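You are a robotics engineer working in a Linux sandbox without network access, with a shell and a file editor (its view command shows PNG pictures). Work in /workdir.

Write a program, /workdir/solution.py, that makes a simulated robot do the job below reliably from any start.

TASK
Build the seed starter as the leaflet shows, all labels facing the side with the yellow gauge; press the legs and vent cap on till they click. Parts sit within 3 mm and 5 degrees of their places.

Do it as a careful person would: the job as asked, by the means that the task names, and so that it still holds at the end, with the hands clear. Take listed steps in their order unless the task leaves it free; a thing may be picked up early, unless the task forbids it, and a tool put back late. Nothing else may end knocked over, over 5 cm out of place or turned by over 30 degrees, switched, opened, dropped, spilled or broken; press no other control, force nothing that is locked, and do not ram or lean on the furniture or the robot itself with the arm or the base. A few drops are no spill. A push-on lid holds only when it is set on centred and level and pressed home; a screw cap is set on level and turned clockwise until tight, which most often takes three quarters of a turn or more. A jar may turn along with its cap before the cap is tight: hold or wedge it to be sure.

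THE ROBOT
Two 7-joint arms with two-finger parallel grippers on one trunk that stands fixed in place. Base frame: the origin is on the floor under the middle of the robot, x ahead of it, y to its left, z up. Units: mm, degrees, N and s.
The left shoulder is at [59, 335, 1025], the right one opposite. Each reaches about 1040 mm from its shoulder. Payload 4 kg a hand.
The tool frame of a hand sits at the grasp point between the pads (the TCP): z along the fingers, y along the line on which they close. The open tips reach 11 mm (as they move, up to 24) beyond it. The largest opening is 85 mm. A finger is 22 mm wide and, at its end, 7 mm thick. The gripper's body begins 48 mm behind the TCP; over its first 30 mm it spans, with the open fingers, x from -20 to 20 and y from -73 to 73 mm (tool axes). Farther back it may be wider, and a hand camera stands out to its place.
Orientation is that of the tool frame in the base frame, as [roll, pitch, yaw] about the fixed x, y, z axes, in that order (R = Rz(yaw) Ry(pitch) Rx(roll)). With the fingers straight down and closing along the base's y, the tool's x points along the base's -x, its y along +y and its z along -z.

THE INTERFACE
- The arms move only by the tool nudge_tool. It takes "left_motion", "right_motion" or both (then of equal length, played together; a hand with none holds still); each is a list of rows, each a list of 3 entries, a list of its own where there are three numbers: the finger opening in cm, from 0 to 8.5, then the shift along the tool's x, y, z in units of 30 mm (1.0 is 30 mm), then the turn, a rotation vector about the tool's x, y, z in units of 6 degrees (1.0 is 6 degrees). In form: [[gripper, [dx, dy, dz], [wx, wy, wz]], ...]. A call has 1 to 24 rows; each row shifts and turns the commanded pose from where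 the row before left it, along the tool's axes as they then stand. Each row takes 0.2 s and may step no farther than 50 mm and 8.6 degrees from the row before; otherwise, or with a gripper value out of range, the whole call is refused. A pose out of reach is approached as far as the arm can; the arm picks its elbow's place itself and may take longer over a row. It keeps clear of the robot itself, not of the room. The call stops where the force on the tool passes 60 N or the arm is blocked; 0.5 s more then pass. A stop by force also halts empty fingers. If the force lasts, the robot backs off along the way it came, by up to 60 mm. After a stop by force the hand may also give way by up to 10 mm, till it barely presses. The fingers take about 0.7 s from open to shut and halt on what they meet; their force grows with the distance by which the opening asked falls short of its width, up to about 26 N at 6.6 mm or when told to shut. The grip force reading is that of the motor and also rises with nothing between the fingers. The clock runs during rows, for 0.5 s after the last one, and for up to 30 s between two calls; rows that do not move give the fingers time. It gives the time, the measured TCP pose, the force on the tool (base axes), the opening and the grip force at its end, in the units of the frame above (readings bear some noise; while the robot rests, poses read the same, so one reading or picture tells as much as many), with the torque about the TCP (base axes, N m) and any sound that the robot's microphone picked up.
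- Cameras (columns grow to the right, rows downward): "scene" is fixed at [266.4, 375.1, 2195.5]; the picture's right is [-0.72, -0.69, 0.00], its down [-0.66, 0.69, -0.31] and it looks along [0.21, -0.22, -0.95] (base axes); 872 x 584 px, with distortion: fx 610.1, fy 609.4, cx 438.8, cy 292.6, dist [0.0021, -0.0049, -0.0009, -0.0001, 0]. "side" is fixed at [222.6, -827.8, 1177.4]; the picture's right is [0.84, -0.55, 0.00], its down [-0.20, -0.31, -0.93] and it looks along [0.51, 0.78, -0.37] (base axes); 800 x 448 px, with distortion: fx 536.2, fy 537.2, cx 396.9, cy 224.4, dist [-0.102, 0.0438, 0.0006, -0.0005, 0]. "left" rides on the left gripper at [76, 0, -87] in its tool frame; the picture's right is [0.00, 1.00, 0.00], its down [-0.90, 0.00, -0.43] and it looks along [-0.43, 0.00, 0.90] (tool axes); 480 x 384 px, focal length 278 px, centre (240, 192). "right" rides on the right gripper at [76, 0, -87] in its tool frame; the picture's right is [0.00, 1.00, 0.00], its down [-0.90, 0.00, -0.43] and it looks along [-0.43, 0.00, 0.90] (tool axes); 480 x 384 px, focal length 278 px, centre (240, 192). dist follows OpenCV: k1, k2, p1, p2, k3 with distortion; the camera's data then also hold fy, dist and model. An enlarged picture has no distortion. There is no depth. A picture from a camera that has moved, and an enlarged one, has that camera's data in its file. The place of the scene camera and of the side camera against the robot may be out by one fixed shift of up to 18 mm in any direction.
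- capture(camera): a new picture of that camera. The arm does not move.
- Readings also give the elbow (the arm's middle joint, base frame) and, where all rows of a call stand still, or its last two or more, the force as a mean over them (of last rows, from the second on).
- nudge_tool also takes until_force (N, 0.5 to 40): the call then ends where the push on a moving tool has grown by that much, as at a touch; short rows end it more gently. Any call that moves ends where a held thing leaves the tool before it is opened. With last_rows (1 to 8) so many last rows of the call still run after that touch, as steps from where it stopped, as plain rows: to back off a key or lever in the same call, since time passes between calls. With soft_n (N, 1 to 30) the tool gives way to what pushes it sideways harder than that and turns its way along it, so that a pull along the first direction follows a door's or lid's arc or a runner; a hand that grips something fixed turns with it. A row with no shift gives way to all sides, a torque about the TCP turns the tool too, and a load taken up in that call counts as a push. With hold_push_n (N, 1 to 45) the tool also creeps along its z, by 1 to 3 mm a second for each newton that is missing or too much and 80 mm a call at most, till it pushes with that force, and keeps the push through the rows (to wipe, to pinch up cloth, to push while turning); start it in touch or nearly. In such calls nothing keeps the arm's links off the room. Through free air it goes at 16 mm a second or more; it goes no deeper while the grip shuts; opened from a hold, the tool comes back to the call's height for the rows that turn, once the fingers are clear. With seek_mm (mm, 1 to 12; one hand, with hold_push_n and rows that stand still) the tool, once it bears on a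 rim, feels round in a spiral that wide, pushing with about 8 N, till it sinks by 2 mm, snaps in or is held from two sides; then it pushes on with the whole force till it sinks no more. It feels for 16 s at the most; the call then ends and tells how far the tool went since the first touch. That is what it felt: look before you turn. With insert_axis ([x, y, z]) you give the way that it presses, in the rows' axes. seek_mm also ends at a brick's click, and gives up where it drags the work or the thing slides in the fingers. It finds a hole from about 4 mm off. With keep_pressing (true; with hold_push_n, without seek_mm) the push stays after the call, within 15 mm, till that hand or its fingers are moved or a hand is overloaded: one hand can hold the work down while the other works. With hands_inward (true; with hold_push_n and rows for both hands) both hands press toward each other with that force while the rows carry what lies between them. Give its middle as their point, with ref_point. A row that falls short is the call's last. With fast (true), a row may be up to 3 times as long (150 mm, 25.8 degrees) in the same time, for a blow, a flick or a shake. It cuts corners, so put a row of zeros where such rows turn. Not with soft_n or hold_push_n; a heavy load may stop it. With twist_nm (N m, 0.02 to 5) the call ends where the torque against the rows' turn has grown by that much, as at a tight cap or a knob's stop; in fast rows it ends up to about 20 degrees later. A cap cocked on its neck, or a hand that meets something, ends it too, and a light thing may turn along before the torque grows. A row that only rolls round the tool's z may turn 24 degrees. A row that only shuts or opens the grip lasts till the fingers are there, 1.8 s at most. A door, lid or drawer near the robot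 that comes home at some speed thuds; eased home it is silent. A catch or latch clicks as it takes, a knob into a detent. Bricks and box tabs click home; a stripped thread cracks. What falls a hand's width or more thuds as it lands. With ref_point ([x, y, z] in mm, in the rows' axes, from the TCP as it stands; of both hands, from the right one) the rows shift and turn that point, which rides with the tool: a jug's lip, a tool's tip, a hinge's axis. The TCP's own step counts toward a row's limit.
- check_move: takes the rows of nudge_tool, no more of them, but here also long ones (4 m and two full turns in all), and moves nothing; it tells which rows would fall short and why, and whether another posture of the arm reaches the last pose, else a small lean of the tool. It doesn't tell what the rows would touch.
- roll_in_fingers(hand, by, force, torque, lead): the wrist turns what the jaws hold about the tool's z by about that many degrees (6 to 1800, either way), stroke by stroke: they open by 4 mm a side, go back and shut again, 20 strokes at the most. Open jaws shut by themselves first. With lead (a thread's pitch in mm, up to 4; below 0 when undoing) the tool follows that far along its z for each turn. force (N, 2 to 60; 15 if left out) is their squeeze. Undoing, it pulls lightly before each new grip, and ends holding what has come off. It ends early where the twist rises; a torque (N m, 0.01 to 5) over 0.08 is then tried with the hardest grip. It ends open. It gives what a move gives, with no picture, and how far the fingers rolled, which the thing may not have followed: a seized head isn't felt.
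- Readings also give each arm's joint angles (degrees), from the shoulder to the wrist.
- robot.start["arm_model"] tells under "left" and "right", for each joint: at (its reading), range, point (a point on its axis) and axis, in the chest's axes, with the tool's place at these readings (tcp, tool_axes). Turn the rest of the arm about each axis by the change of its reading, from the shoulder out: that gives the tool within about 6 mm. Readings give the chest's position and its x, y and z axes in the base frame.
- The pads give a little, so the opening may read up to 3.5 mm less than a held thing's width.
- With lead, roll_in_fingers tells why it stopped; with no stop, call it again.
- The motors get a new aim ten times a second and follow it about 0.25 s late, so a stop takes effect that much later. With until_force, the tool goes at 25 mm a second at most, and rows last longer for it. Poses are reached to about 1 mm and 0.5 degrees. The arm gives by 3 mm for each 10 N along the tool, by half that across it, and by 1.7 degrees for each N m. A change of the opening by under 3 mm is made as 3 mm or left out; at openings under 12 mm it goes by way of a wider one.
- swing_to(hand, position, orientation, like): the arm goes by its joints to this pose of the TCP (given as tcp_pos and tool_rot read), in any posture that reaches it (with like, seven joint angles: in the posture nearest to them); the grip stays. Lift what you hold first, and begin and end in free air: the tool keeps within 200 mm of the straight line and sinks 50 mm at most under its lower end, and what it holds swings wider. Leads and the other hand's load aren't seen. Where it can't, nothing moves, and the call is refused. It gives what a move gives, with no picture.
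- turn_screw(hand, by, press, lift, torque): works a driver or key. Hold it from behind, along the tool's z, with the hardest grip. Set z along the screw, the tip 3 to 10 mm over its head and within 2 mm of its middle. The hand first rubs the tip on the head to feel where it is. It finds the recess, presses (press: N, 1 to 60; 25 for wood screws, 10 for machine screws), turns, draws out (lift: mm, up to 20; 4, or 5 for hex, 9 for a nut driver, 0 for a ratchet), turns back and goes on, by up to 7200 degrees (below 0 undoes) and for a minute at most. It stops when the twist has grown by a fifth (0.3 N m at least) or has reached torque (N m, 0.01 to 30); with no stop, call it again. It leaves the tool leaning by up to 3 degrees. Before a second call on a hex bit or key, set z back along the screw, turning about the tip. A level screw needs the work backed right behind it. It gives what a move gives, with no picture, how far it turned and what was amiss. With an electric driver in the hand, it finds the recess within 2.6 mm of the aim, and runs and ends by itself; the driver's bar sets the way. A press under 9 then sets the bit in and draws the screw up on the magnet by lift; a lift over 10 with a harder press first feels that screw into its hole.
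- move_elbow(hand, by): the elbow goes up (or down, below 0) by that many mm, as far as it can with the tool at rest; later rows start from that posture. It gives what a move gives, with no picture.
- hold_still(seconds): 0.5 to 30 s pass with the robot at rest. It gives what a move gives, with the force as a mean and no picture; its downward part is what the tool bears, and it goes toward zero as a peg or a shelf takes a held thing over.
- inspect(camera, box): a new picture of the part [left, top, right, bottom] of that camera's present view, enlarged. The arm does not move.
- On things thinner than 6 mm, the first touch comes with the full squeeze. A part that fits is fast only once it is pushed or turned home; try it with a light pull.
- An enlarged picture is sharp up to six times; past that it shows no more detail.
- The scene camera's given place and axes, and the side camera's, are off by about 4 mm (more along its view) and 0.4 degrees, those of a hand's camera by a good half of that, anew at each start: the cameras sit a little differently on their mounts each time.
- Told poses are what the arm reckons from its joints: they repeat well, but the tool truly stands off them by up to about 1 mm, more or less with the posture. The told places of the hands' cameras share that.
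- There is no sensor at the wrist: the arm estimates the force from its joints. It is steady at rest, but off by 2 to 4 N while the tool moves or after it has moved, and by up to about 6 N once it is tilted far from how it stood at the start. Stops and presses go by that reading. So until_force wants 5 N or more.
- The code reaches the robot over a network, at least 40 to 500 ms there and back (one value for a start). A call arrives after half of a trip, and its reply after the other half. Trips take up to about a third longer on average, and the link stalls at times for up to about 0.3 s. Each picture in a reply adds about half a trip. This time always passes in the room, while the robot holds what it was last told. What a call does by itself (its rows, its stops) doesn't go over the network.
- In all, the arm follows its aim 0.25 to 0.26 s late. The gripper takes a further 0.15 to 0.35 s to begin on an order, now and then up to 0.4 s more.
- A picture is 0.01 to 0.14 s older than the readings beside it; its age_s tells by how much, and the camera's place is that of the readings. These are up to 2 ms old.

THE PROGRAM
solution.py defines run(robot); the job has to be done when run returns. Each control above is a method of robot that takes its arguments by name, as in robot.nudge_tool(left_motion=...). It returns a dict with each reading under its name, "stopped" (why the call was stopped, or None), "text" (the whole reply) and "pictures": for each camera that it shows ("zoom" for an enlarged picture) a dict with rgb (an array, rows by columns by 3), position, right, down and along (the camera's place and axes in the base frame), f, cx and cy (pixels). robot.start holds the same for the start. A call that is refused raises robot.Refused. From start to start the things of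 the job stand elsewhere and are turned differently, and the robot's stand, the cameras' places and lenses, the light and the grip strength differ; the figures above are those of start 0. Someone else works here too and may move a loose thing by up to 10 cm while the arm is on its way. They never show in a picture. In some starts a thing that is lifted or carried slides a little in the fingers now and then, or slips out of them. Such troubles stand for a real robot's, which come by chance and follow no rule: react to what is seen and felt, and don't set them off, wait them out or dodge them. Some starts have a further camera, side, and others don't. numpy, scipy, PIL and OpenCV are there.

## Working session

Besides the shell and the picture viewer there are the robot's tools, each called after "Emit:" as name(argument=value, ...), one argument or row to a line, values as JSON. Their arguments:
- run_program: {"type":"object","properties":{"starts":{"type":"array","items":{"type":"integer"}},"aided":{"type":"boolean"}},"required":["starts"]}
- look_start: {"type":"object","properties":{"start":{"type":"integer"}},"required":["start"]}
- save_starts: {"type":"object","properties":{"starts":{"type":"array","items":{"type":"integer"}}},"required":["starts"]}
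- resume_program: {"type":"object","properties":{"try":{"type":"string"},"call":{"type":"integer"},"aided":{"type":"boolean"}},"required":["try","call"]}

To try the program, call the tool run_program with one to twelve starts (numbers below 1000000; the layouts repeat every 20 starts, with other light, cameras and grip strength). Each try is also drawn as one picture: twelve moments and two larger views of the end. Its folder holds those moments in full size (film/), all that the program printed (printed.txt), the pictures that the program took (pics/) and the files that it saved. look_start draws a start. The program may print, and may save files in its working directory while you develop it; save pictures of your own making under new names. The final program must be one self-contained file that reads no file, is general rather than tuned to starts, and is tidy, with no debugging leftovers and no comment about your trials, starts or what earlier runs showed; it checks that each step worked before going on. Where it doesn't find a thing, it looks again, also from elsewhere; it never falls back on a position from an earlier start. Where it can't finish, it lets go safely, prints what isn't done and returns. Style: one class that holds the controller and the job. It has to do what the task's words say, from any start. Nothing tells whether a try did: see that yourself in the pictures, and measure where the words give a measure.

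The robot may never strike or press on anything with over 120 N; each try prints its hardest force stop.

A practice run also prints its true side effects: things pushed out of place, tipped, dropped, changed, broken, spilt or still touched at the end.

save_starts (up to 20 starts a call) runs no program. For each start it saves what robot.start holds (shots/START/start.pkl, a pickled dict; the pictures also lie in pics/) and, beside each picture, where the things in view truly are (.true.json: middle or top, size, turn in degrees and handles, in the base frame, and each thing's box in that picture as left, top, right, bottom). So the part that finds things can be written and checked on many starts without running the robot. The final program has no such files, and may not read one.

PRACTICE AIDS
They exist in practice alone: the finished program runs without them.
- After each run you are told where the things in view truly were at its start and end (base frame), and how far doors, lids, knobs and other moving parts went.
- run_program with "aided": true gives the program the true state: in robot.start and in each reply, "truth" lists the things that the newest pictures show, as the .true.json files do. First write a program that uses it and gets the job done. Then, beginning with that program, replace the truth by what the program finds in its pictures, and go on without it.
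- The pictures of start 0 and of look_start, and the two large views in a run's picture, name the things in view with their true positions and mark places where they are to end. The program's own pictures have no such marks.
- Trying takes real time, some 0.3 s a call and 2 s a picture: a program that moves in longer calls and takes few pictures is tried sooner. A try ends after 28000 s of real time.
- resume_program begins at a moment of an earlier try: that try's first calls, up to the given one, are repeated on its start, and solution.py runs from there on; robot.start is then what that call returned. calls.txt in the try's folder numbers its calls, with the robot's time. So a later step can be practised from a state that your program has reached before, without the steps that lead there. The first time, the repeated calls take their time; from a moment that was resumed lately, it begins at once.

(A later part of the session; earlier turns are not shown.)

```bash
cd /workdir && cat src/10_head.py src/30_class.py
```

```text
"""Builds the seed starter of the leaflet: legs, deck, pots, labels, dome and vent cap.

Lengths are in mm and angles in degrees.  A pose is a 4 x 4 matrix in the robot's base frame.
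Every part has its origin in the middle of its foot, z up and its long side along y, so that all
seats share the orientation of the tray, whose gauge lies towards -x.
"""
from functools import lru_cache
from itertools import product
from types import SimpleNamespace as Record

import cv2
import numpy as np
from scipy.optimize import least_squares
from scipy.spatial import ConvexHull
from scipy.spatial.transform import Rotation

# ---------------------------------------------------------------------------------- geometry


def pose_at(position=(0, 0, 0), turn=(0, 0, 0)):
    """Pose from a position and a rotation vector."""
    pose = np.eye(4)
    pose[:3, :3] = Rotation.from_rotvec(np.asarray(turn, float), degrees=True).as_matrix()
    pose[:3, 3] = position
    return pose


def upright(position, yaw=0.0):
    return pose_at(position, (0, 0, yaw))


def side_frame(height, side):
    """At a height on a part's axis, with x along that axis and z towards one of its sides."""
    return upright((0, 0, height), side + 180) @ pose_at(turn=(0, -90, 0))


def lying(middle, yaw, length, side=180):
    """Pose of a part that lies with its z axis along `yaw` and one of its sides up."""
    return upright(middle, yaw) @ inverse(side_frame(length / 2, side))


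def overturned(pose, height):
    """A part's pose with foot and top changed over."""
    return pose @ pose_at((0, 0, height), (180, 0, 0))


def tool_pose(position, heading, lean=0.0):
    """Fingers down with the camera towards `heading`; the tips swing that way by `lean`."""
    return upright(position, heading) @ pose_at(turn=(0, -lean, 0)) @ pose_at(turn=(180, 0, 0))


def shifted(pose, shift):
    moved = pose.copy()
    moved[:3, 3] += shift
    return moved


def raised(pose, height):
    return shifted(pose, (0, 0, height))


def inverse(pose):
    return np.linalg.inv(pose)


def carried(pose, points):
    return np.asarray(points, float) @ pose[:3, :3].T + pose[:3, 3]


def turn_of(pose):
    return Rotation.from_matrix(pose[:3, :3]).as_rotvec(degrees=True)


def azimuth(vector):
    return np.degrees(np.arctan2(vector[..., 1], vector[..., 0]))


def tilt_of(pose):
    return np.degrees(np.arccos(np.clip(pose[2, 2], -1, 1)))


def wrapped(angle):
    return (angle + 180) % 360 - 180


def unit(vectors):
    return vectors / (np.linalg.norm(vectors, axis=-1, keepdims=True) + 1e-9)


def angle_between(first, second):
    return np.degrees(np.arccos(np.clip((first * second).sum(-1), -1, 1)))


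def crossing(boxes, eye, rays):
    """How far along each ray it first enters one of the boxes; infinite if it misses them."""
    rays = rays[..., None, :] + 1e-9
    ends = [(boxes[:, :3] - eye) / rays, (boxes[:, 3:] - eye) / rays]
    enter, leave = np.minimum(*ends).max(-1), np.maximum(*ends).min(-1)
    return np.where((enter < leave) & (leave > 0), enter, np.inf).min(-1)


def ring(radius, z, centre=(0, 0)):
    angle = np.linspace(0, 2 * np.pi, 36, endpoint=False)
    return np.c_[centre[0] + radius * np.cos(angle), centre[1] + radius * np.sin(angle),
                 np.full(36, float(z))]


def oblong(half_x, half_y, z, corner=0.1, centre=(0, 0)):
    angle = np.radians(np.add.outer([0, 90, 180, 270], [0, 30, 60, 90]))
    x = np.c_[[1, -1, -1, 1]] * (half_x - corner) + corner * np.cos(angle)
    y = np.c_[[1, 1, -1, -1]] * (half_y - corner) + corner * np.sin(angle)
    return np.c_[centre[0] + x.ravel(), centre[1] + y.ravel(), np.full(16, float(z))]


def box(half_x, half_y, bottom, top, centre=(0, 0)):
    return [centre[0] - half_x, centre[1] - half_y, bottom,
            centre[0] + half_x, centre[1] + half_y, top]


def walls(half_x, half_y, thickness, bottom, top):
    half = thickness / 2
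    return ([box(half, half_y, bottom, top, (side * (half_x - half), 0)) for side in (-1, 1)]
            + [box(half_x, half, bottom, top, (0, side * (half_y - half))) for side in (-1, 1)])


def skin(boxes, spacing):
    """Points on the faces of boxes."""
    points = []
    for low, high in np.reshape(boxes, (-1, 2, 3)):
        counts = np.ceil((high - low) / spacing).astype(int) + 1
        grid = np.stack(np.meshgrid(*map(np.linspace, low, high, counts)), -1).reshape(-1, 3)
        points.append(grid[((grid == low) | (grid == high)).any(1)])
    return np.vstack(points)


class SeedStarterBuilder:
    """The controller of both arms and the job that they do."""

    def __init__(self, robot):
        self.robot = robot
        self.readings = robot.start
        self.sounds = ""
        self.table = TABLE_GUESS
        self.camera_error = {camera: np.eye(4) for camera in ("scene", *HANDS)}
        self.shoulder = {hand: np.add(robot.start["chest position"],
                                      robot.start["arm_model"][hand]["point"][0]) * (1, 1, 0)
                         + (0, 0, robot.start["chest position"][2]) for hand in HANDS}
        self.offset = {}
        self.lens = {hand: self.unpack(robot.start["pictures"][hand], hand) for hand in HANDS}
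        self.aim = {hand: self.tool(hand) for hand in HANDS}
        self.grip = dict.fromkeys(HANDS, 85.0)
        self.load = dict.fromkeys(HANDS)
        self.parked = dict.fromkeys(HANDS, False)
        self.tray = None
        self.things = []
        self.shunned = []
        self.tried = []
        self.trail = {}
        self.white = {}
        self.steps = []
        self.chance = np.random.default_rng(0)

    @staticmethod
    def require(success, what):
        if not success:
            raise RuntimeError(what)

    # ------------------------------------------------------------------------------- the arms

    def command(self, control, **arguments):
        self.readings = getattr(self.robot, control)(**arguments)
        self.sounds += str(self.readings.get("heard", ""))
        return not self.readings["stopped"]

    def tool(self, hand):
        """The measured pose of a hand."""
        pose = pose_at(self.readings[hand + "_tcp_pos"])
        pose[:3, :3] = Rotation.from_euler("xyz", self.readings[hand + "_tool_rot"],
                                           degrees=True).as_matrix()
        return pose

    def opening(self, hand):
        return float(np.clip(self.readings[hand + "_grip_width"], 0, 85))

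    def force(self, hand):
        return np.array(self.readings[hand + "_ft_force"], float)

    def tangled(self, hand):
        """Whether an arm's wrist has turned over, so that it lacks its usual range."""
        roll, bend = self.readings[hand + "_joint angles"][4:6]
        return abs(roll) > 110 or bend < 0

    def follow(self, hand, poses, **options):
        """Sends a hand through poses, one a row; False if it was stopped."""
        for first in range(0, len(poses), 24):
            rows = []
            for pose in poses[first:first + 24]:
                step = inverse(self.aim[hand]) @ pose
                rows.append([self.grip[hand] / 10, (step[:3, 3] / 30).tolist(),
                             (turn_of(step) / 6).tolist()])
                self.aim[hand] = pose
            self.parked[hand] = False
            if not self.command("nudge_tool", **{hand + "_motion": rows}, **options):
                self.aim[hand] = self.tool(hand)
                return False
        return True

    def set_grip(self, hand, opening):
        self.grip[hand] = min(opening, 85.0)
        self.follow(hand, [self.aim[hand]])

    def open_wide(self, hand):
        if self.opening(hand) < 80:
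            self.set_grip(hand, 85)

    def wrist(self, hand, tool):
        """From the shoulder to the wrist."""
        return tool[..., :3, 3] - HAND_LENGTH * tool[..., :3, 2] - self.shoulder[hand]

    def heading(self, hand, tool):
        """The camera's side, counted on from the arm's own direction as the wrist turns it."""
        arm = azimuth(self.wrist(hand, tool))
        return arm + wrapped(azimuth(tool[..., :3, 1]) + 90 - arm)

    def within_reach(self, hand, tool):
        """The pose, drawn level towards the shoulder as far as the arm needs."""
        wrist = self.wrist(hand, tool)
        level = np.hypot(*wrist[:2])
        most = np.sqrt(max(LONGEST_SPAN ** 2 - wrist[2] ** 2, 1))
        return shifted(tool, np.r_[wrist[:2], 0] * min(most / level - 1, 0))

    def way(self, hand, start, end, pace=42.0):
        """Poses from start to end, easing in and out and turning the way the wrist allows."""
        headings = [self.heading(hand, pose) for pose in (start, end)]
        first, last = (upright((0, 0, 0), -heading) @ pose
                       for heading, pose in zip(headings, (start, end)))
        swing = turn_of(inverse(first) @ last)
        turn = abs(headings[1] - headings[0]) + np.linalg.norm(swing)
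        length = np.linalg.norm(end[:3, 3] - start[:3, 3])
        if length < 0.01 and turn < 0.01:
            return []
        count = int(np.ceil(1.5 * max((length + 1.5 * turn) / pace, turn / 8)))
        poses = []
        for share in np.arange(1, count + 1) / count:
            share = share * share * (3 - 2 * share)
            pose = (upright((0, 0, 0), headings[0] + share * (headings[1] - headings[0]))
                    @ first @ pose_at(turn=share * swing))
            pose[:3, 3] = start[:3, 3] + share * (end[:3, 3] - start[:3, 3])
            poses.append(self.within_reach(hand, pose))
        return poses

    def glide(self, hand, *stations, lead=(), pace=42.0):
        """Moves through free air by straight stretches and makes up for what the arm lags."""
        poses, last = list(lead), [self.aim[hand], *lead][-1]
        for station in stations:
            station = self.within_reach(hand, station)
            poses += self.way(hand, last, station, pace)
            last = station
        if not self.follow(hand, poses):
            return False
        for _ in range(2):
            miss = inverse(self.tool(hand)) @ last
            if np.linalg.norm(miss[:3, 3]) < 1.5 and np.linalg.norm(turn_of(miss)) < 0.8:
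                return True
            self.aim[hand] = self.tool(hand)
            if not self.follow(hand, self.way(hand, self.aim[hand], last, pace)):
                return False
        return np.linalg.norm(self.tool(hand)[:3, 3] - last[:3, 3]) < 4

    def bulk(self, hand):
        """Points on a hand and its load, in the tool's frame."""
        load = self.load[hand]
        if not load:
            return np.vstack(hand_points(round(self.grip[hand])))
        return np.vstack([*hand_points(round(load.width)),
                          carried(load.hold, SHAPES[load.thing.kind].skin)])

    def lowest(self, hand, tool):
        return carried(tool, self.bulk(hand))[:, 2].min()

    def relief(self):
        """Heights over the bench in cells, with the leaflet and all things somewhat widened."""
        heights = np.full((GRID, GRID), self.table + 12, np.float32)
        boxes = [corners for thing in self.standing()
                 for corners in carried(thing.pose, SHAPES[thing.kind].corners)]
        for corners in sorted(boxes, key=lambda corners: corners[:, 2].max()):
            cv2.fillConvexPoly(heights, cv2.convexHull(cells(corners)),
                               max(float(corners[:, 2].max()), self.table + 12))
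        (left, near), (_, far) = cells(self.tray.pose[:3, 3] + [(150, -240, 0), (0, 240, 0)])
        slope = self.table + np.minimum(1.2 * CELL * np.arange(GRID - left), 230)
        heights[near:far, left:] = np.maximum(heights[near:far, left:], slope)
        return cv2.dilate(heights, cv2.getStructuringElement(cv2.MORPH_ELLIPSE, (9, 9)))

    def headroom(self, hand, tools):
        """For each pose, the least height of the tool at which hand and load pass over all."""
        relief, bulk = self.relief(), self.bulk(hand)
        points = [carried(tool, bulk) for tool in tools]
        return np.array([tool[2, 3] + 15 + (relief[tuple(cells(each).T[::-1])] - each[:, 2]).max()
                         for tool, each in zip(tools, points)])

    def summit(self):
        """The top of the highest thing on the table, the dome's at the least."""
        return max([self.table + CHIMNEY_TOP] + [
            carried(thing.pose, SHAPES[thing.kind].points)[:, 2].max()
            for thing in self.standing()])

    def above_all(self, hand, tool):
        """The pose, raised till the hand and its load clear the highest thing on the table."""
        return raised(tool, max(self.summit() + 22 - self.lowest(hand, tool), 0))

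    def aloft(self, hand, tool):
        """The pose at travelling height; a load goes no higher than it has to."""
        if not self.load[hand]:
            return self.above_all(hand, tool)
        return raised(tool, max(self.headroom(hand, [tool])[0] - tool[2, 3], 0))

    def carry(self, hand, goal):
        """Takes the load to a goal by the lowest of a few bows, away from the table's edge."""
        start = self.aim[hand]
        line = [start] + self.way(hand, start, goal, 30)
        run = (goal - start)[:3, 3] * (1, 1, 0)
        share = np.linspace(0, 1, len(line))
        share = share * share * (3 - 2 * share)
        apart = abs(np.subtract.outer(*[np.arange(len(line))] * 2))
        bows = []
        for bend in (0, -0.5, 0.5, -1, 1):
            poses = [shifted(pose, bend * each * (1 - each) * np.cross(run, (0, 0, 1)))
                     for pose, each in zip(line, share)]
            needs = self.headroom(hand, poses)
            needs[[0, -1]] = np.maximum(needs[[0, -1]], (start[2, 3], goal[2, 3]))
            levels = (needs - 16 * np.maximum(apart - 1, 0)).max(1)
            poses = [self.within_reach(hand, raised(pose, level - pose[2, 3]))
                     for pose, level in zip(poses, levels)]
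            brink = np.maximum(self.tray.pose[0, 3] - 110 - np.array(poses)[:, 0, 3], 0)
            strain = np.minimum(self.strain(hand, np.array(poses)), 30)
            bows.append((np.mean(levels + brink / 2 + strain) + 4 * abs(bend), len(bows), poses))
        poses = min(bows)[2]
        return self.glide(hand, goal, lead=self.way(hand, start, poses[0], 30) + poses[1:], pace=30)

    def travel(self, hand, goal):
        """Goes up, over and down, passing in front of the leaflet behind the tray."""
        if self.tangled(hand):
            self.park(hand)
        ends = [self.above_all(hand, self.aim[hand]), self.above_all(hand, goal)]
        level = max(ends[0][2, 3], ends[1][2, 3])
        detour = []
        if self.tray and abs(ends[0][1, 3] - ends[1][1, 3]) > 120:
            back = self.tray.pose[0, 3] + 80
            detour = [shifted(end, (back - end[0, 3], 0, 0)) for end in ends if end[0, 3] > back]
        if np.linalg.norm(turn_of(inverse(ends[0]) @ ends[1])) > 20 and not self.parked[hand]:
            ends, detour = ([raised(each, level - each[2, 3]) for each in poses]
                            for poses in (ends, detour))
        return self.glide(hand, ends[0], *detour, ends[1], goal)

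    def feel_down(self, hand, goal, step=1.5, up=UP):
        """Goes down to a goal in short steps till something is touched; returns the way left."""
        self.aim[hand] = self.tool(hand)
        height = (self.aim[hand] - goal)[:3, 3] @ up
        heights = np.linspace(height, 0, max(int(np.ceil(height / step)), 1) + 1)
        self.follow(hand, [shifted(goal, each * up) for each in heights[1:]], until_force=6.0)
        return (self.tool(hand) - goal)[:3, 3] @ up

    def park(self, hand):
        """Takes an arm aside, out of the other's way and the scene camera's view."""
        if self.parked[hand]:
            return
        side = HANDS[hand]
        self.glide(hand, raised(self.aloft(hand, self.aim[hand]), 50))
        goal = tool_pose(self.shoulder[hand] + (90, side * 330, 25), side * 60)
        angles = Rotation.from_matrix(goal[:3, :3]).as_euler("xyz", degrees=True)
        try:
            self.command("swing_to", hand=hand, position=goal[:3, 3].tolist(),
                         orientation=angles.tolist(), like=[-75, 10, 0, 100, 0, 70, 0])
            self.aim[hand] = self.tool(hand)
        except self.robot.Refused:
            self.glide(hand, goal)
        self.parked[hand] = True

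    def give_way(self, hand):
        """Parks the other arm."""
        self.park(other_hand(hand))
```

```bash
cd /workdir && cat src/60_skills.py
```

```text
    # ------------------------------------------------------------------------- looking closely

    def viewpoint(self, hand, tool, thing):
        """A clear pose over a tool pose from which the hand's camera sees most of a thing."""
        load = self.load[hand]
        options = []
        for rise, ahead, aside in product((0, 30, 60), (0, -35, 35, -70), (0, -35, 35)):
            shift = carried(upright((0, 0, 0), self.heading(hand, tool)), (ahead, aside, 0))
            pose = self.within_reach(hand, raised(self.aloft(hand, shifted(tool, shift)), rise))
            if load:
                load.thing.pose = pose @ load.hold
            view = self.view_from(hand, pose, load.width if load else 85)
            points = carried(thing.pose, SHAPES[thing.kind].points)
            seen = self.in_sight(view, points[::2], self.screens(thing)).mean()
            options.append((np.hypot(ahead, aside) / 600 + pose[2, 3] / (300 if load else 1000)
                            - seen + min(self.strain(hand, pose), 20) / 40, len(options), pose))
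        return min(options)[2]

    def refit(self, picture, thing, *spreads, pivot=None):
        """Corrects a thing's pose by a picture, by a wider spread only if that fits far better.

        Returns the score of the fit, or 0 if none convinces.
        """
        guess, least, best = thing.pose, CONVINCING.get(thing.kind, 0.55), 0
        for spread in spreads:
            pose, score = self.fit([picture], thing.kind, guess, spread, pivot,
                                   self.screens(thing))
            if score > least:
                thing.pose, least, best = pose, score - 0.04, score
            least += 0.12
            if least > 0.95:
                break
        return best

    def picture_of(self, hand, thing, margin=12):
        return self.close_up(hand, carried(thing.pose, SHAPES[thing.kind].points), margin)

    def confirm(self, hand, thing):
        """Makes sure of a loose thing's place and of its neighbours' before the hand goes down."""
        picture = self.picture_of(hand, thing, 55)
        if thing.slot:
            rack = self.loose("rack")[0]
            if not self.refit(picture, rack, (2, 3, 0.5, 0.4, 0.2, 1)):
                self.forget(rack)
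                return False
            self.fill_rack(rack)
            return self.fit([picture], thing.kind, thing.pose, spread_of(thing.kind),
                            screens=self.screens(thing))[1] > 0.4
        for other in self.standing():
            if other.loose and other is not thing and not other.exact and self.gap(
                    carried(thing.pose, SHAPES[thing.kind].points), [other]).min() < 60:
                other.exact = self.refit(picture, other, spread_of(other.kind)) > 0
        thing.exact = self.refit(picture, thing, spread_of(thing.kind)) > 0
        if thing.exact and thing.kind == "pot":
            thing.pose = self.along_slot([picture], thing.pose)
        if thing.exact and thing.kind == "cap":
            thing.pose = self.holes_on_top([picture], thing.pose)
        return thing.exact

    def check_load(self, hand):
        """Measures how the load really sits in the fingers, unless they hide it."""
        load, tool = self.load[hand], self.tool(hand)
        thing, pivot = load.thing, tool @ load.pivot
        self.require(self.holds(hand), f"keeping hold of the {thing.kind}")
        thing.pose = guess = tool @ load.hold
        picture = self.picture_of(hand, thing)
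        # A pot shows too little of a slight tilt, and hangs as it was taken.
        tilt = 0.1 if thing.kind == "pot" else 1
        best = self.refit(picture, thing, (1, 0.3, 1, 0.5 * tilt, 1.2 * tilt, 0.7),
                          (2, 0.3, 2, 0.5 * tilt, 4 * tilt, 1), (6, 0.3, 6, 0.5, 12, 2),
                          pivot=pivot)
        # After a poor fit it may have slid and swung far; a label seen edge-on would not tell.
        if best < 0.8 and load.width > 5:
            for sink, swing in product((0, 10), range(-24, 25, 8)):
                slid = pivot @ pose_at((0, 0, -sink), (0, swing, 0))
                pose, score = self.fit([picture], thing.kind, slid @ inverse(pivot) @ guess,
                                       (3, 0.3, 4, 0.5, 4, 1), slid, self.screens(thing))
                if score > max(best, 0.93):
                    thing.pose, best = pose, score
        load.hold = inverse(tool) @ thing.pose

    # ------------------------------------------------------------------------- handling things

    def holds(self, hand):
        load = self.load[hand]
        return bool(load) and max(load.width - 5, 1) < self.opening(hand) < load.width + 4

    def take_hold(self, hand, thing, hold):
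        """Shuts the fingers on a thing; they centre it between them."""
        before = self.grip[hand]
        self.set_grip(hand, 0)
        slip = (inverse(self.tool(hand)) @ thing.pose @ hold.tool)[:3, 3] * (1, 0, 1)
        place = pose_at(slip) @ inverse(hold.tool)
        self.load[hand] = Record(thing=thing, hold=place, pivot=place @ hold.pivot,
                                 width=hold.width, origin=thing.pose, slot=thing.slot)
        if not self.holds(hand):
            self.load[hand] = None
            self.set_grip(hand, before)
        self.require(self.load[hand], f"gripping the {thing.kind}")
        thing.slot, thing.stray, self.tried = None, False, []

    def let_go(self, hand, play=6):
        load = self.load[hand]
        self.set_grip(hand, max(load.width + play, 12))
        load.thing.pose = self.tool(hand) @ load.hold
        self.load[hand] = None

    def rise(self, hand):
        self.aim[hand] = self.tool(hand)
        return self.glide(hand, self.aloft(hand, self.aim[hand]), pace=30)

    def pick(self, thing, plan, seat):
        """Lifts a thing after a close look at it; returns the plan as that look leaves it."""
        if not thing.stray:
            self.give_way(plan.hand)
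            self.open_wide(plan.hand)
            self.travel(plan.hand, self.viewpoint(plan.hand, thing.pose @ plan.grasp.tool, thing))
            self.require(self.confirm(plan.hand, thing), f"finding the {thing.kind} at its place")
            plan, _ = self.route([thing], seat)
            self.require(plan, f"finding a grasp on the {thing.kind}")
        roll = wrapped(2 * azimuth(thing.pose[2, :3])) / 2
        if plan.grasp.flat and abs(roll) < 12:
            # Both tips have to bear on the table, and so slight a roll is an error of sight.
            thing.pose = thing.pose @ upright((0, 0, 0), roll)
        hand, tool = plan.hand, thing.pose @ plan.grasp.tool
        up = unit(UP - tool[2, 1] * tool[:3, 1])
        top = carried(thing.pose, SHAPES[thing.kind].points)[:, 2].max()
        tips = carried(tool, hand_points(round(plan.grasp.width))[0])[:, 2].min()
        above = shifted(tool, up * (max(top - tips, 0) + 12) / up[2])
        self.give_way(hand)
        self.tried.append(tool)
        self.require(self.travel(hand, self.aloft(hand, above)), f"reaching the {thing.kind}")
        self.set_grip(hand, max(plan.grasp.width + plan.play, 12))
        # Under the deck the finger tips may land on one of its slats.
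        spare = 9 if thing.kind == "deck" else 3
        clear = self.glide(hand, above, pace=30) and self.feel_down(
            hand, shifted(tool, up * 2 * plan.grasp.flat), 2 if plan.grasp.flat else 4, up) < spare
        self.require(clear, f"getting the fingers round the {thing.kind}")
        if plan.grasp.flat:
            self.feel_down(hand, shifted(tool, -7 * up), 0.6, up)
            self.follow(hand, [shifted(self.tool(hand), -3 * up)])
        self.take_hold(hand, thing, plan.grasp)
        self.require(self.rise(hand) and self.holds(hand), f"lifting the {thing.kind}")
        return plan

    def hand_over(self, giver, plan):
        """Holds a slender thing out over the tray, top up, for the other hand to take."""
        taker, load = plan.hand, self.load[giver]
        thing = load.thing
        point = np.minimum(self.tray.pose[:3, 3], (640, np.inf, np.inf))
        lean = np.sign(load.hold[0, 2]) * (45 + plan.grasp.lean / 2)
        tool = self.above_all(giver, tool_pose(point, -90 * HANDS[giver] * np.sign(lean), lean))
        self.require(self.carry(giver, tool), f"carrying the {thing.kind}")
        self.check_load(giver)
        towards = azimuth(-load.hold[2, :3])
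        spin = towards if thing.kind == "leg" else 180 * round(towards / 180)
        load.hold = load.hold @ upright((0, 0, 0), spin)
        thing.pose = self.tool(giver) @ load.hold
        goal = thing.pose @ plan.grasp.tool
        self.grip[taker] = 40.0
        self.require(self.travel(taker, goal @ pose_at((0, 0, -60))) and self.glide(
            taker, goal, pace=12) and self.holds(giver), f"reaching for the {thing.kind}")
        self.take_hold(taker, thing, plan.grasp)
        self.let_go(giver, 16)
        self.glide(giver, tool @ pose_at((0, 0, -80)), pace=25)
        self.park(giver)

    @staticmethod
    def settle(thing, step):
        """Notes a seated thing's place and turn as seen, but upright and at its seat's height."""
        top = carried(thing.pose, (0, 0, SHAPES[thing.kind].height))
        turn = turn_of(inverse(step.seat) @ thing.pose)[2] if SHAPES[thing.kind].turns else 0
        thing.pose = upright((*top[:2], step.seat[2, 3]),
                             azimuth(step.seat[:3, 0]) + wrapped(2 * turn) / 2)

    @staticmethod
    def seat_of(step):
        """Where a step's part belongs, given where the parts under it were last seen."""
        moves = [base.thing.pose @ inverse(base.seat) for base in step.bases]
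        return np.mean(moves, 0) @ step.seat if moves else step.seat

    def sight_bases(self, hand, step):
        """Looks at what a part is to stand on, with the hand that is to set it there."""
        points = np.vstack([carried(base.thing.pose, SHAPES[base.kind].points)
                            for base in step.bases])
        picture = self.close_up(hand, points, 7)
        moves, unseen = [], []
        for base in step.bases:
            before = base.thing.pose
            if step.kind == "dome":
                # Through the dome the deck is best told by the white pins of its legs.
                pose, score = self.fit([picture], "pins", before, (2, 2, 0.3, 0.2, 0.2, 0.7))
                base.thing.pose = pose if score > 0.55 else before
            else:
                self.refit(picture, base.thing, (1.5, 1.5, 0.3, 0.2, 0.2, 0.5))
            if base.thing.pose is before:
                unseen.append(base.thing)
            else:
                self.settle(base.thing, base)
                moves.append((base.thing.pose - before)[:3, 3])
        for thing in unseen if moves else ():
            thing.pose = shifted(thing.pose, np.mean(moves, 0))

    @staticmethod
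    def corner_first(seat, goal, side):
        """The dome's way into the deck's rim: a corner, then the near edge, then all the rest."""
        corner = seat @ pose_at((-75, 116 * side, 0))
        # How far the corner is drawn in along x and y, and how far the dome is tipped towards it.
        stages = [(4.5, 6, 3, 4.5), (4.5, -2, 3, 4.5), (4.5, -2, 0, 4.5), (4.5, 0, 0, 4.5),
                  (-3.5, 0, 0, 4.5), (-3.5, 0, 0, 0), (0, 0, 0, 0)]
        return [corner @ pose_at((x, -side * y, 1), (-side * roll, -pitch, 0))
                @ inverse(corner) @ goal for pair in zip(stages, stages[1:])
                for x, y, roll, pitch in np.linspace(*pair, 6)]

    def lower_load(self, hand, step, spin, drop=0.0):
        """Brings the load down on a seat, aiming anew each time that it catches on something."""
        load, kind = self.load[hand], step.kind
        entry = ENTRY[kind] - drop if step.bases or load.slot else 5
        wide, side = 7 if kind in LABEL_ORDER else 1.5, HANDS[hand]
        for nudge in ((0, 0), (0, 0), (0, wide), (0, -wide), (1.5, 0), (-1.5, 0)):
            goal = self.seat_of(step) @ spin @ inverse(load.hold)
            view = (self.viewpoint(hand, goal, step.bases[0].thing) if len(step.bases) == 1
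                    else self.aloft(hand, goal))
            self.require(self.carry(hand, view), f"carrying the {kind}")
            self.check_load(hand)
            if step.bases:
                self.sight_bases(hand, step)
            seat = shifted(self.seat_of(step), (*nudge, drop))
            goal = seat @ spin @ inverse(load.hold)
            first, *rest = (self.corner_first(seat, goal, side) if kind == "dome" and step.bases
                            else [goal])
            over = self.aloft(hand, first)
            lead = self.way(hand, self.aim[hand], raised(over, max(
                self.aim[hand][2, 3] - over[2, 3], 0)), 30)
            self.require(self.glide(hand, raised(first, entry + 15), lead=lead, pace=30),
                         f"bringing the {kind} down")
            pace, beyond, short = 2.5 if entry > 20 else 1.2, 0 if drop else 5, np.inf
            if not rest or (self.feel_down(hand, first, pace) < 3.5 and self.follow(hand, rest)):
                short = self.feel_down(hand, raised(goal, -beyond), pace) - beyond
            self.require(self.holds(hand), f"keeping hold of the {kind}")
            if short < SLACK[kind]:
                return
            self.rise(hand)
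            side = -side
        raise RuntimeError(f"fitting the {kind} in")

    def set_down(self, hand, place):
        """Puts the load down in a clear place."""
        thing = self.load[hand].thing
        self.lower_load(hand, Record(kind=thing.kind, seat=place, bases=[]), np.eye(4))
        self.let_go(hand)
        thing.pose = place
        self.rise(hand)
        if on_edge(thing):
            self.forget(thing)

    def press(self, hand):
        """Pushes straight down in stages till there is a click, then eases off."""
        start = self.aim[hand] = self.tool(hand)
        self.sounds = ""
        for _ in range(9):
            stage = (start - self.tool(hand))[:3, 3] * (1, 1, 0) - 3 * UP
            self.follow(hand, [shifted(self.aim[hand], stage * share) for share in (0.5, 1)])
            if self.sounds or self.force(hand)[2] > 33:
                break
        self.follow(hand, [raised(self.tool(hand), -1)])
        return bool(self.sounds)

    def tap(self, thing):
        """Presses home with the finger tips a part that stands on its seat without a click."""
        height, opening = CLICKING[thing.kind]
        plan = self.plan(thing, [grasp((0, 0, height), heading, lean, opening) for lean in LEANS
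                                 for heading in range(0, 360, 15)], None)
        self.require(plan, f"reaching the {thing.kind} to press it")
        hand, tool = plan.hand, thing.pose @ plan.grasp.tool
        self.give_way(hand)
        self.set_grip(hand, opening)
        self.require(self.travel(hand, raised(tool, 22)), f"reaching the {thing.kind} to press it")
        self.feel_down(hand, raised(tool, -6))
        self.press(hand)
        self.rise(hand)
        return hand

    def nearest_seat(self, thing, step):
        return min(self.like_seats(thing, self.seat_of(step)),
                   key=lambda seat: np.linalg.norm(seat - thing.pose))

    def sits(self, thing, step):
        """Whether a thing stands on a step's seat."""
        model, miss = SHAPES[thing.kind], inverse(self.nearest_seat(thing, step)) @ thing.pose
        middle = UP * model.height / 2
        return (np.linalg.norm((carried(miss, middle) - middle)[:2]) < 3.5
                and (carried(miss, model.points) - model.points)[:, 2].max()
                < (3.2 if thing.kind == "dome" else 4.2)
                and np.linalg.norm(turn_of(miss)[:2 + bool(model.turns)]) < 4.5)

    def check_seat(self, hand, thing, step):
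        """Looks at a thing that was let go, and ticks its step off if it stands on its seat."""
        thing.pose = self.nearest_seat(thing, step)
        self.open_wide(hand)
        self.travel(hand, self.viewpoint(hand, self.aim[hand], thing))
        self.require(self.refit(self.picture_of(hand, thing), thing, (1.5, 1.5, 2, 1.5, 1.5, 1.5),
                                (4, 4, 5, 4, 4, 4)), f"seeing the {thing.kind} on its seat")
        if self.sits(thing, step):
            self.tick_off(thing, step)

    def tick_off(self, thing, step):
        self.settle(thing, step)
        thing.loose, step.thing = False, thing

    # --------------------------------------------------------------------------------- the job

    def loose(self, kind):
        return [thing for thing in self.things if thing.kind == kind and thing.loose]

    def unload(self, hand):
        """Sets down what is in a hand, where it came from or where there is room, if it can."""
        load = self.load[hand]
        self.give_way(hand)
        self.rise(hand)
        places = [load.origin] if load.slot or load.thing.kind == "deck" else self.rests(load.thing)
        hold = Record(tool=inverse(load.hold), width=load.width, cost=0)
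        plan = places and self.plan(load.thing, [hold], places, [hand], fetch=False)
        try:
            self.require(plan, "finding room")
            self.set_down(hand, plan.seat)
            load.thing.slot = load.slot
            return True
        except RuntimeError:
            if self.opening(hand) > 1:
                tool = self.tool(hand)
                self.feel_down(hand, raised(tool, self.table - self.lowest(hand, tool)), 3)
            return False

    def recover(self):
        """Gets both hands empty and clear; tells whether a load was set down in a known place."""
        known = False
        for hand in sorted(HANDS, key=lambda hand: bool(self.load[hand])):
            if self.load[hand]:
                self.set_grip(hand, 0)
                known = self.opening(hand) > 1 and self.unload(hand)
            if self.load[hand]:
                self.let_go(hand)
            self.rise(hand)
        return known

    def bring(self, thing, plan, step):
        """Fetches a part and seats it, or sets it where it can be taken better."""
        seat = self.seat_of(step)
        plan = self.pick(thing, plan, seat)
        if plan.aside:
            self.set_down(plan.hand, plan.seat)
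            return
        if plan.taker:
            self.hand_over(plan.hand, plan.taker)
            plan = plan.taker
        hand = plan.hand
        self.lower_load(hand, step, inverse(seat) @ plan.seat, plan.drop)
        clicked = step.kind not in CLICKING or self.press(hand)
        self.let_go(hand)
        self.rise(hand)
        if not clicked:
            thing.pose = self.nearest_seat(thing, step)
            hand = self.tap(thing)
        self.check_seat(hand, thing, step)

    def try_step(self, step):
        """Makes one move towards a step; parts that have strayed go first."""
        self.search(step.kind)
        parts = self.loose(step.kind)
        suspects = parts
        try:
            for thing in parts:
                if thing.stray and self.sits(thing, step):
                    if step.kind in CLICKING:
                        self.check_seat(self.tap(thing), thing, step)
                    else:
                        self.tick_off(thing, step)
                    return
            plan, thing = self.route([each for each in parts if each.stray], self.seat_of(step))
            if not plan:
                plan, thing = self.route(parts, self.seat_of(step))
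            self.require(plan, f"finding a {step.kind} that can be taken")
            suspects = [thing]
            self.bring(thing, plan, step)
        except (RuntimeError, self.robot.Refused):
            for thing in () if self.recover() else suspects:
                self.forget(thing)
            raise

    def persist(self, action, done, tries, trouble):
        """Repeats an action till its end is reached, and raises the last trouble if it is not."""
        for _ in range(tries):
            try:
                action()
            except (RuntimeError, self.robot.Refused) as error:
                trouble = error
            if done():
                return
        raise RuntimeError(trouble)

    def install(self, step):
        self.persist(lambda: self.try_step(step), lambda: step.thing, 12,
                     f"seating the {step.kind}")

    def leaflet(self):
        """The steps in their order, each with its part, its seat and the steps under it."""
        def step(kind, place, level, bases=()):
            return Record(kind=kind, seat=self.tray.pose @ pose_at((*place, level)), bases=bases,
                          thing=None)
        pegs = [step("peg", place, 0) for place in PEG_PLACES]
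        for peg in pegs:
            peg.thing = part("peg", peg.seat, loose=False)
            self.things.append(peg.thing)
        legs = [step("leg", place, TRAY_FLOOR, [peg]) for place, peg in zip(PEG_PLACES, pegs)]
        deck = step("deck", (0, 0), DECK_LEVEL, legs)
        pots = [step("pot", place, TRAY_FLOOR, [deck]) for place in POT_PLACES]
        labels = [step(kind, place, TRAY_FLOOR + SLOT_FLOOR, [pot])
                  for kind, place, pot in zip(2 * LABEL_ORDER, POT_PLACES, pots)]
        dome = step("dome", (0, 0), DECK_LEVEL + DECK_PLATE, [deck])
        cap = step("cap", (0, 0), DECK_LEVEL + DECK_PLATE + CAP_LEVEL, [dome])
        return [*legs, deck, *pots, *labels, dome, cap]

    def prepare(self):
        """Finds the tray and all that lies about it."""
        self.find_tray()
        self.steps = self.leaflet()
        self.survey()
        self.read_rack()
        for kind in dict.fromkeys(step.kind for step in self.steps):
            self.search(kind)
        # The frame of slats that the deck lies on stays behind and takes up as much room as a tray.
        self.shunned = [part("tray", raised(deck.pose, -13)) for deck in self.loose("deck")]

    def build(self):
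        """Does the job, or else stops with empty hands and tells what is left."""
        try:
            self.persist(self.prepare, lambda: self.steps, 3, "finding the tray")
            for step in self.steps:
                if not step.thing:
                    self.install(step)
        except RuntimeError as trouble:
            left = ", ".join(step.kind for step in self.steps if not step.thing) or "any part"
            print(f"Failed in {trouble}. Not in place: {left}.")
        for hand in HANDS:
            self.park(hand)


def run(robot):
    SeedStarterBuilder(robot).build()
```

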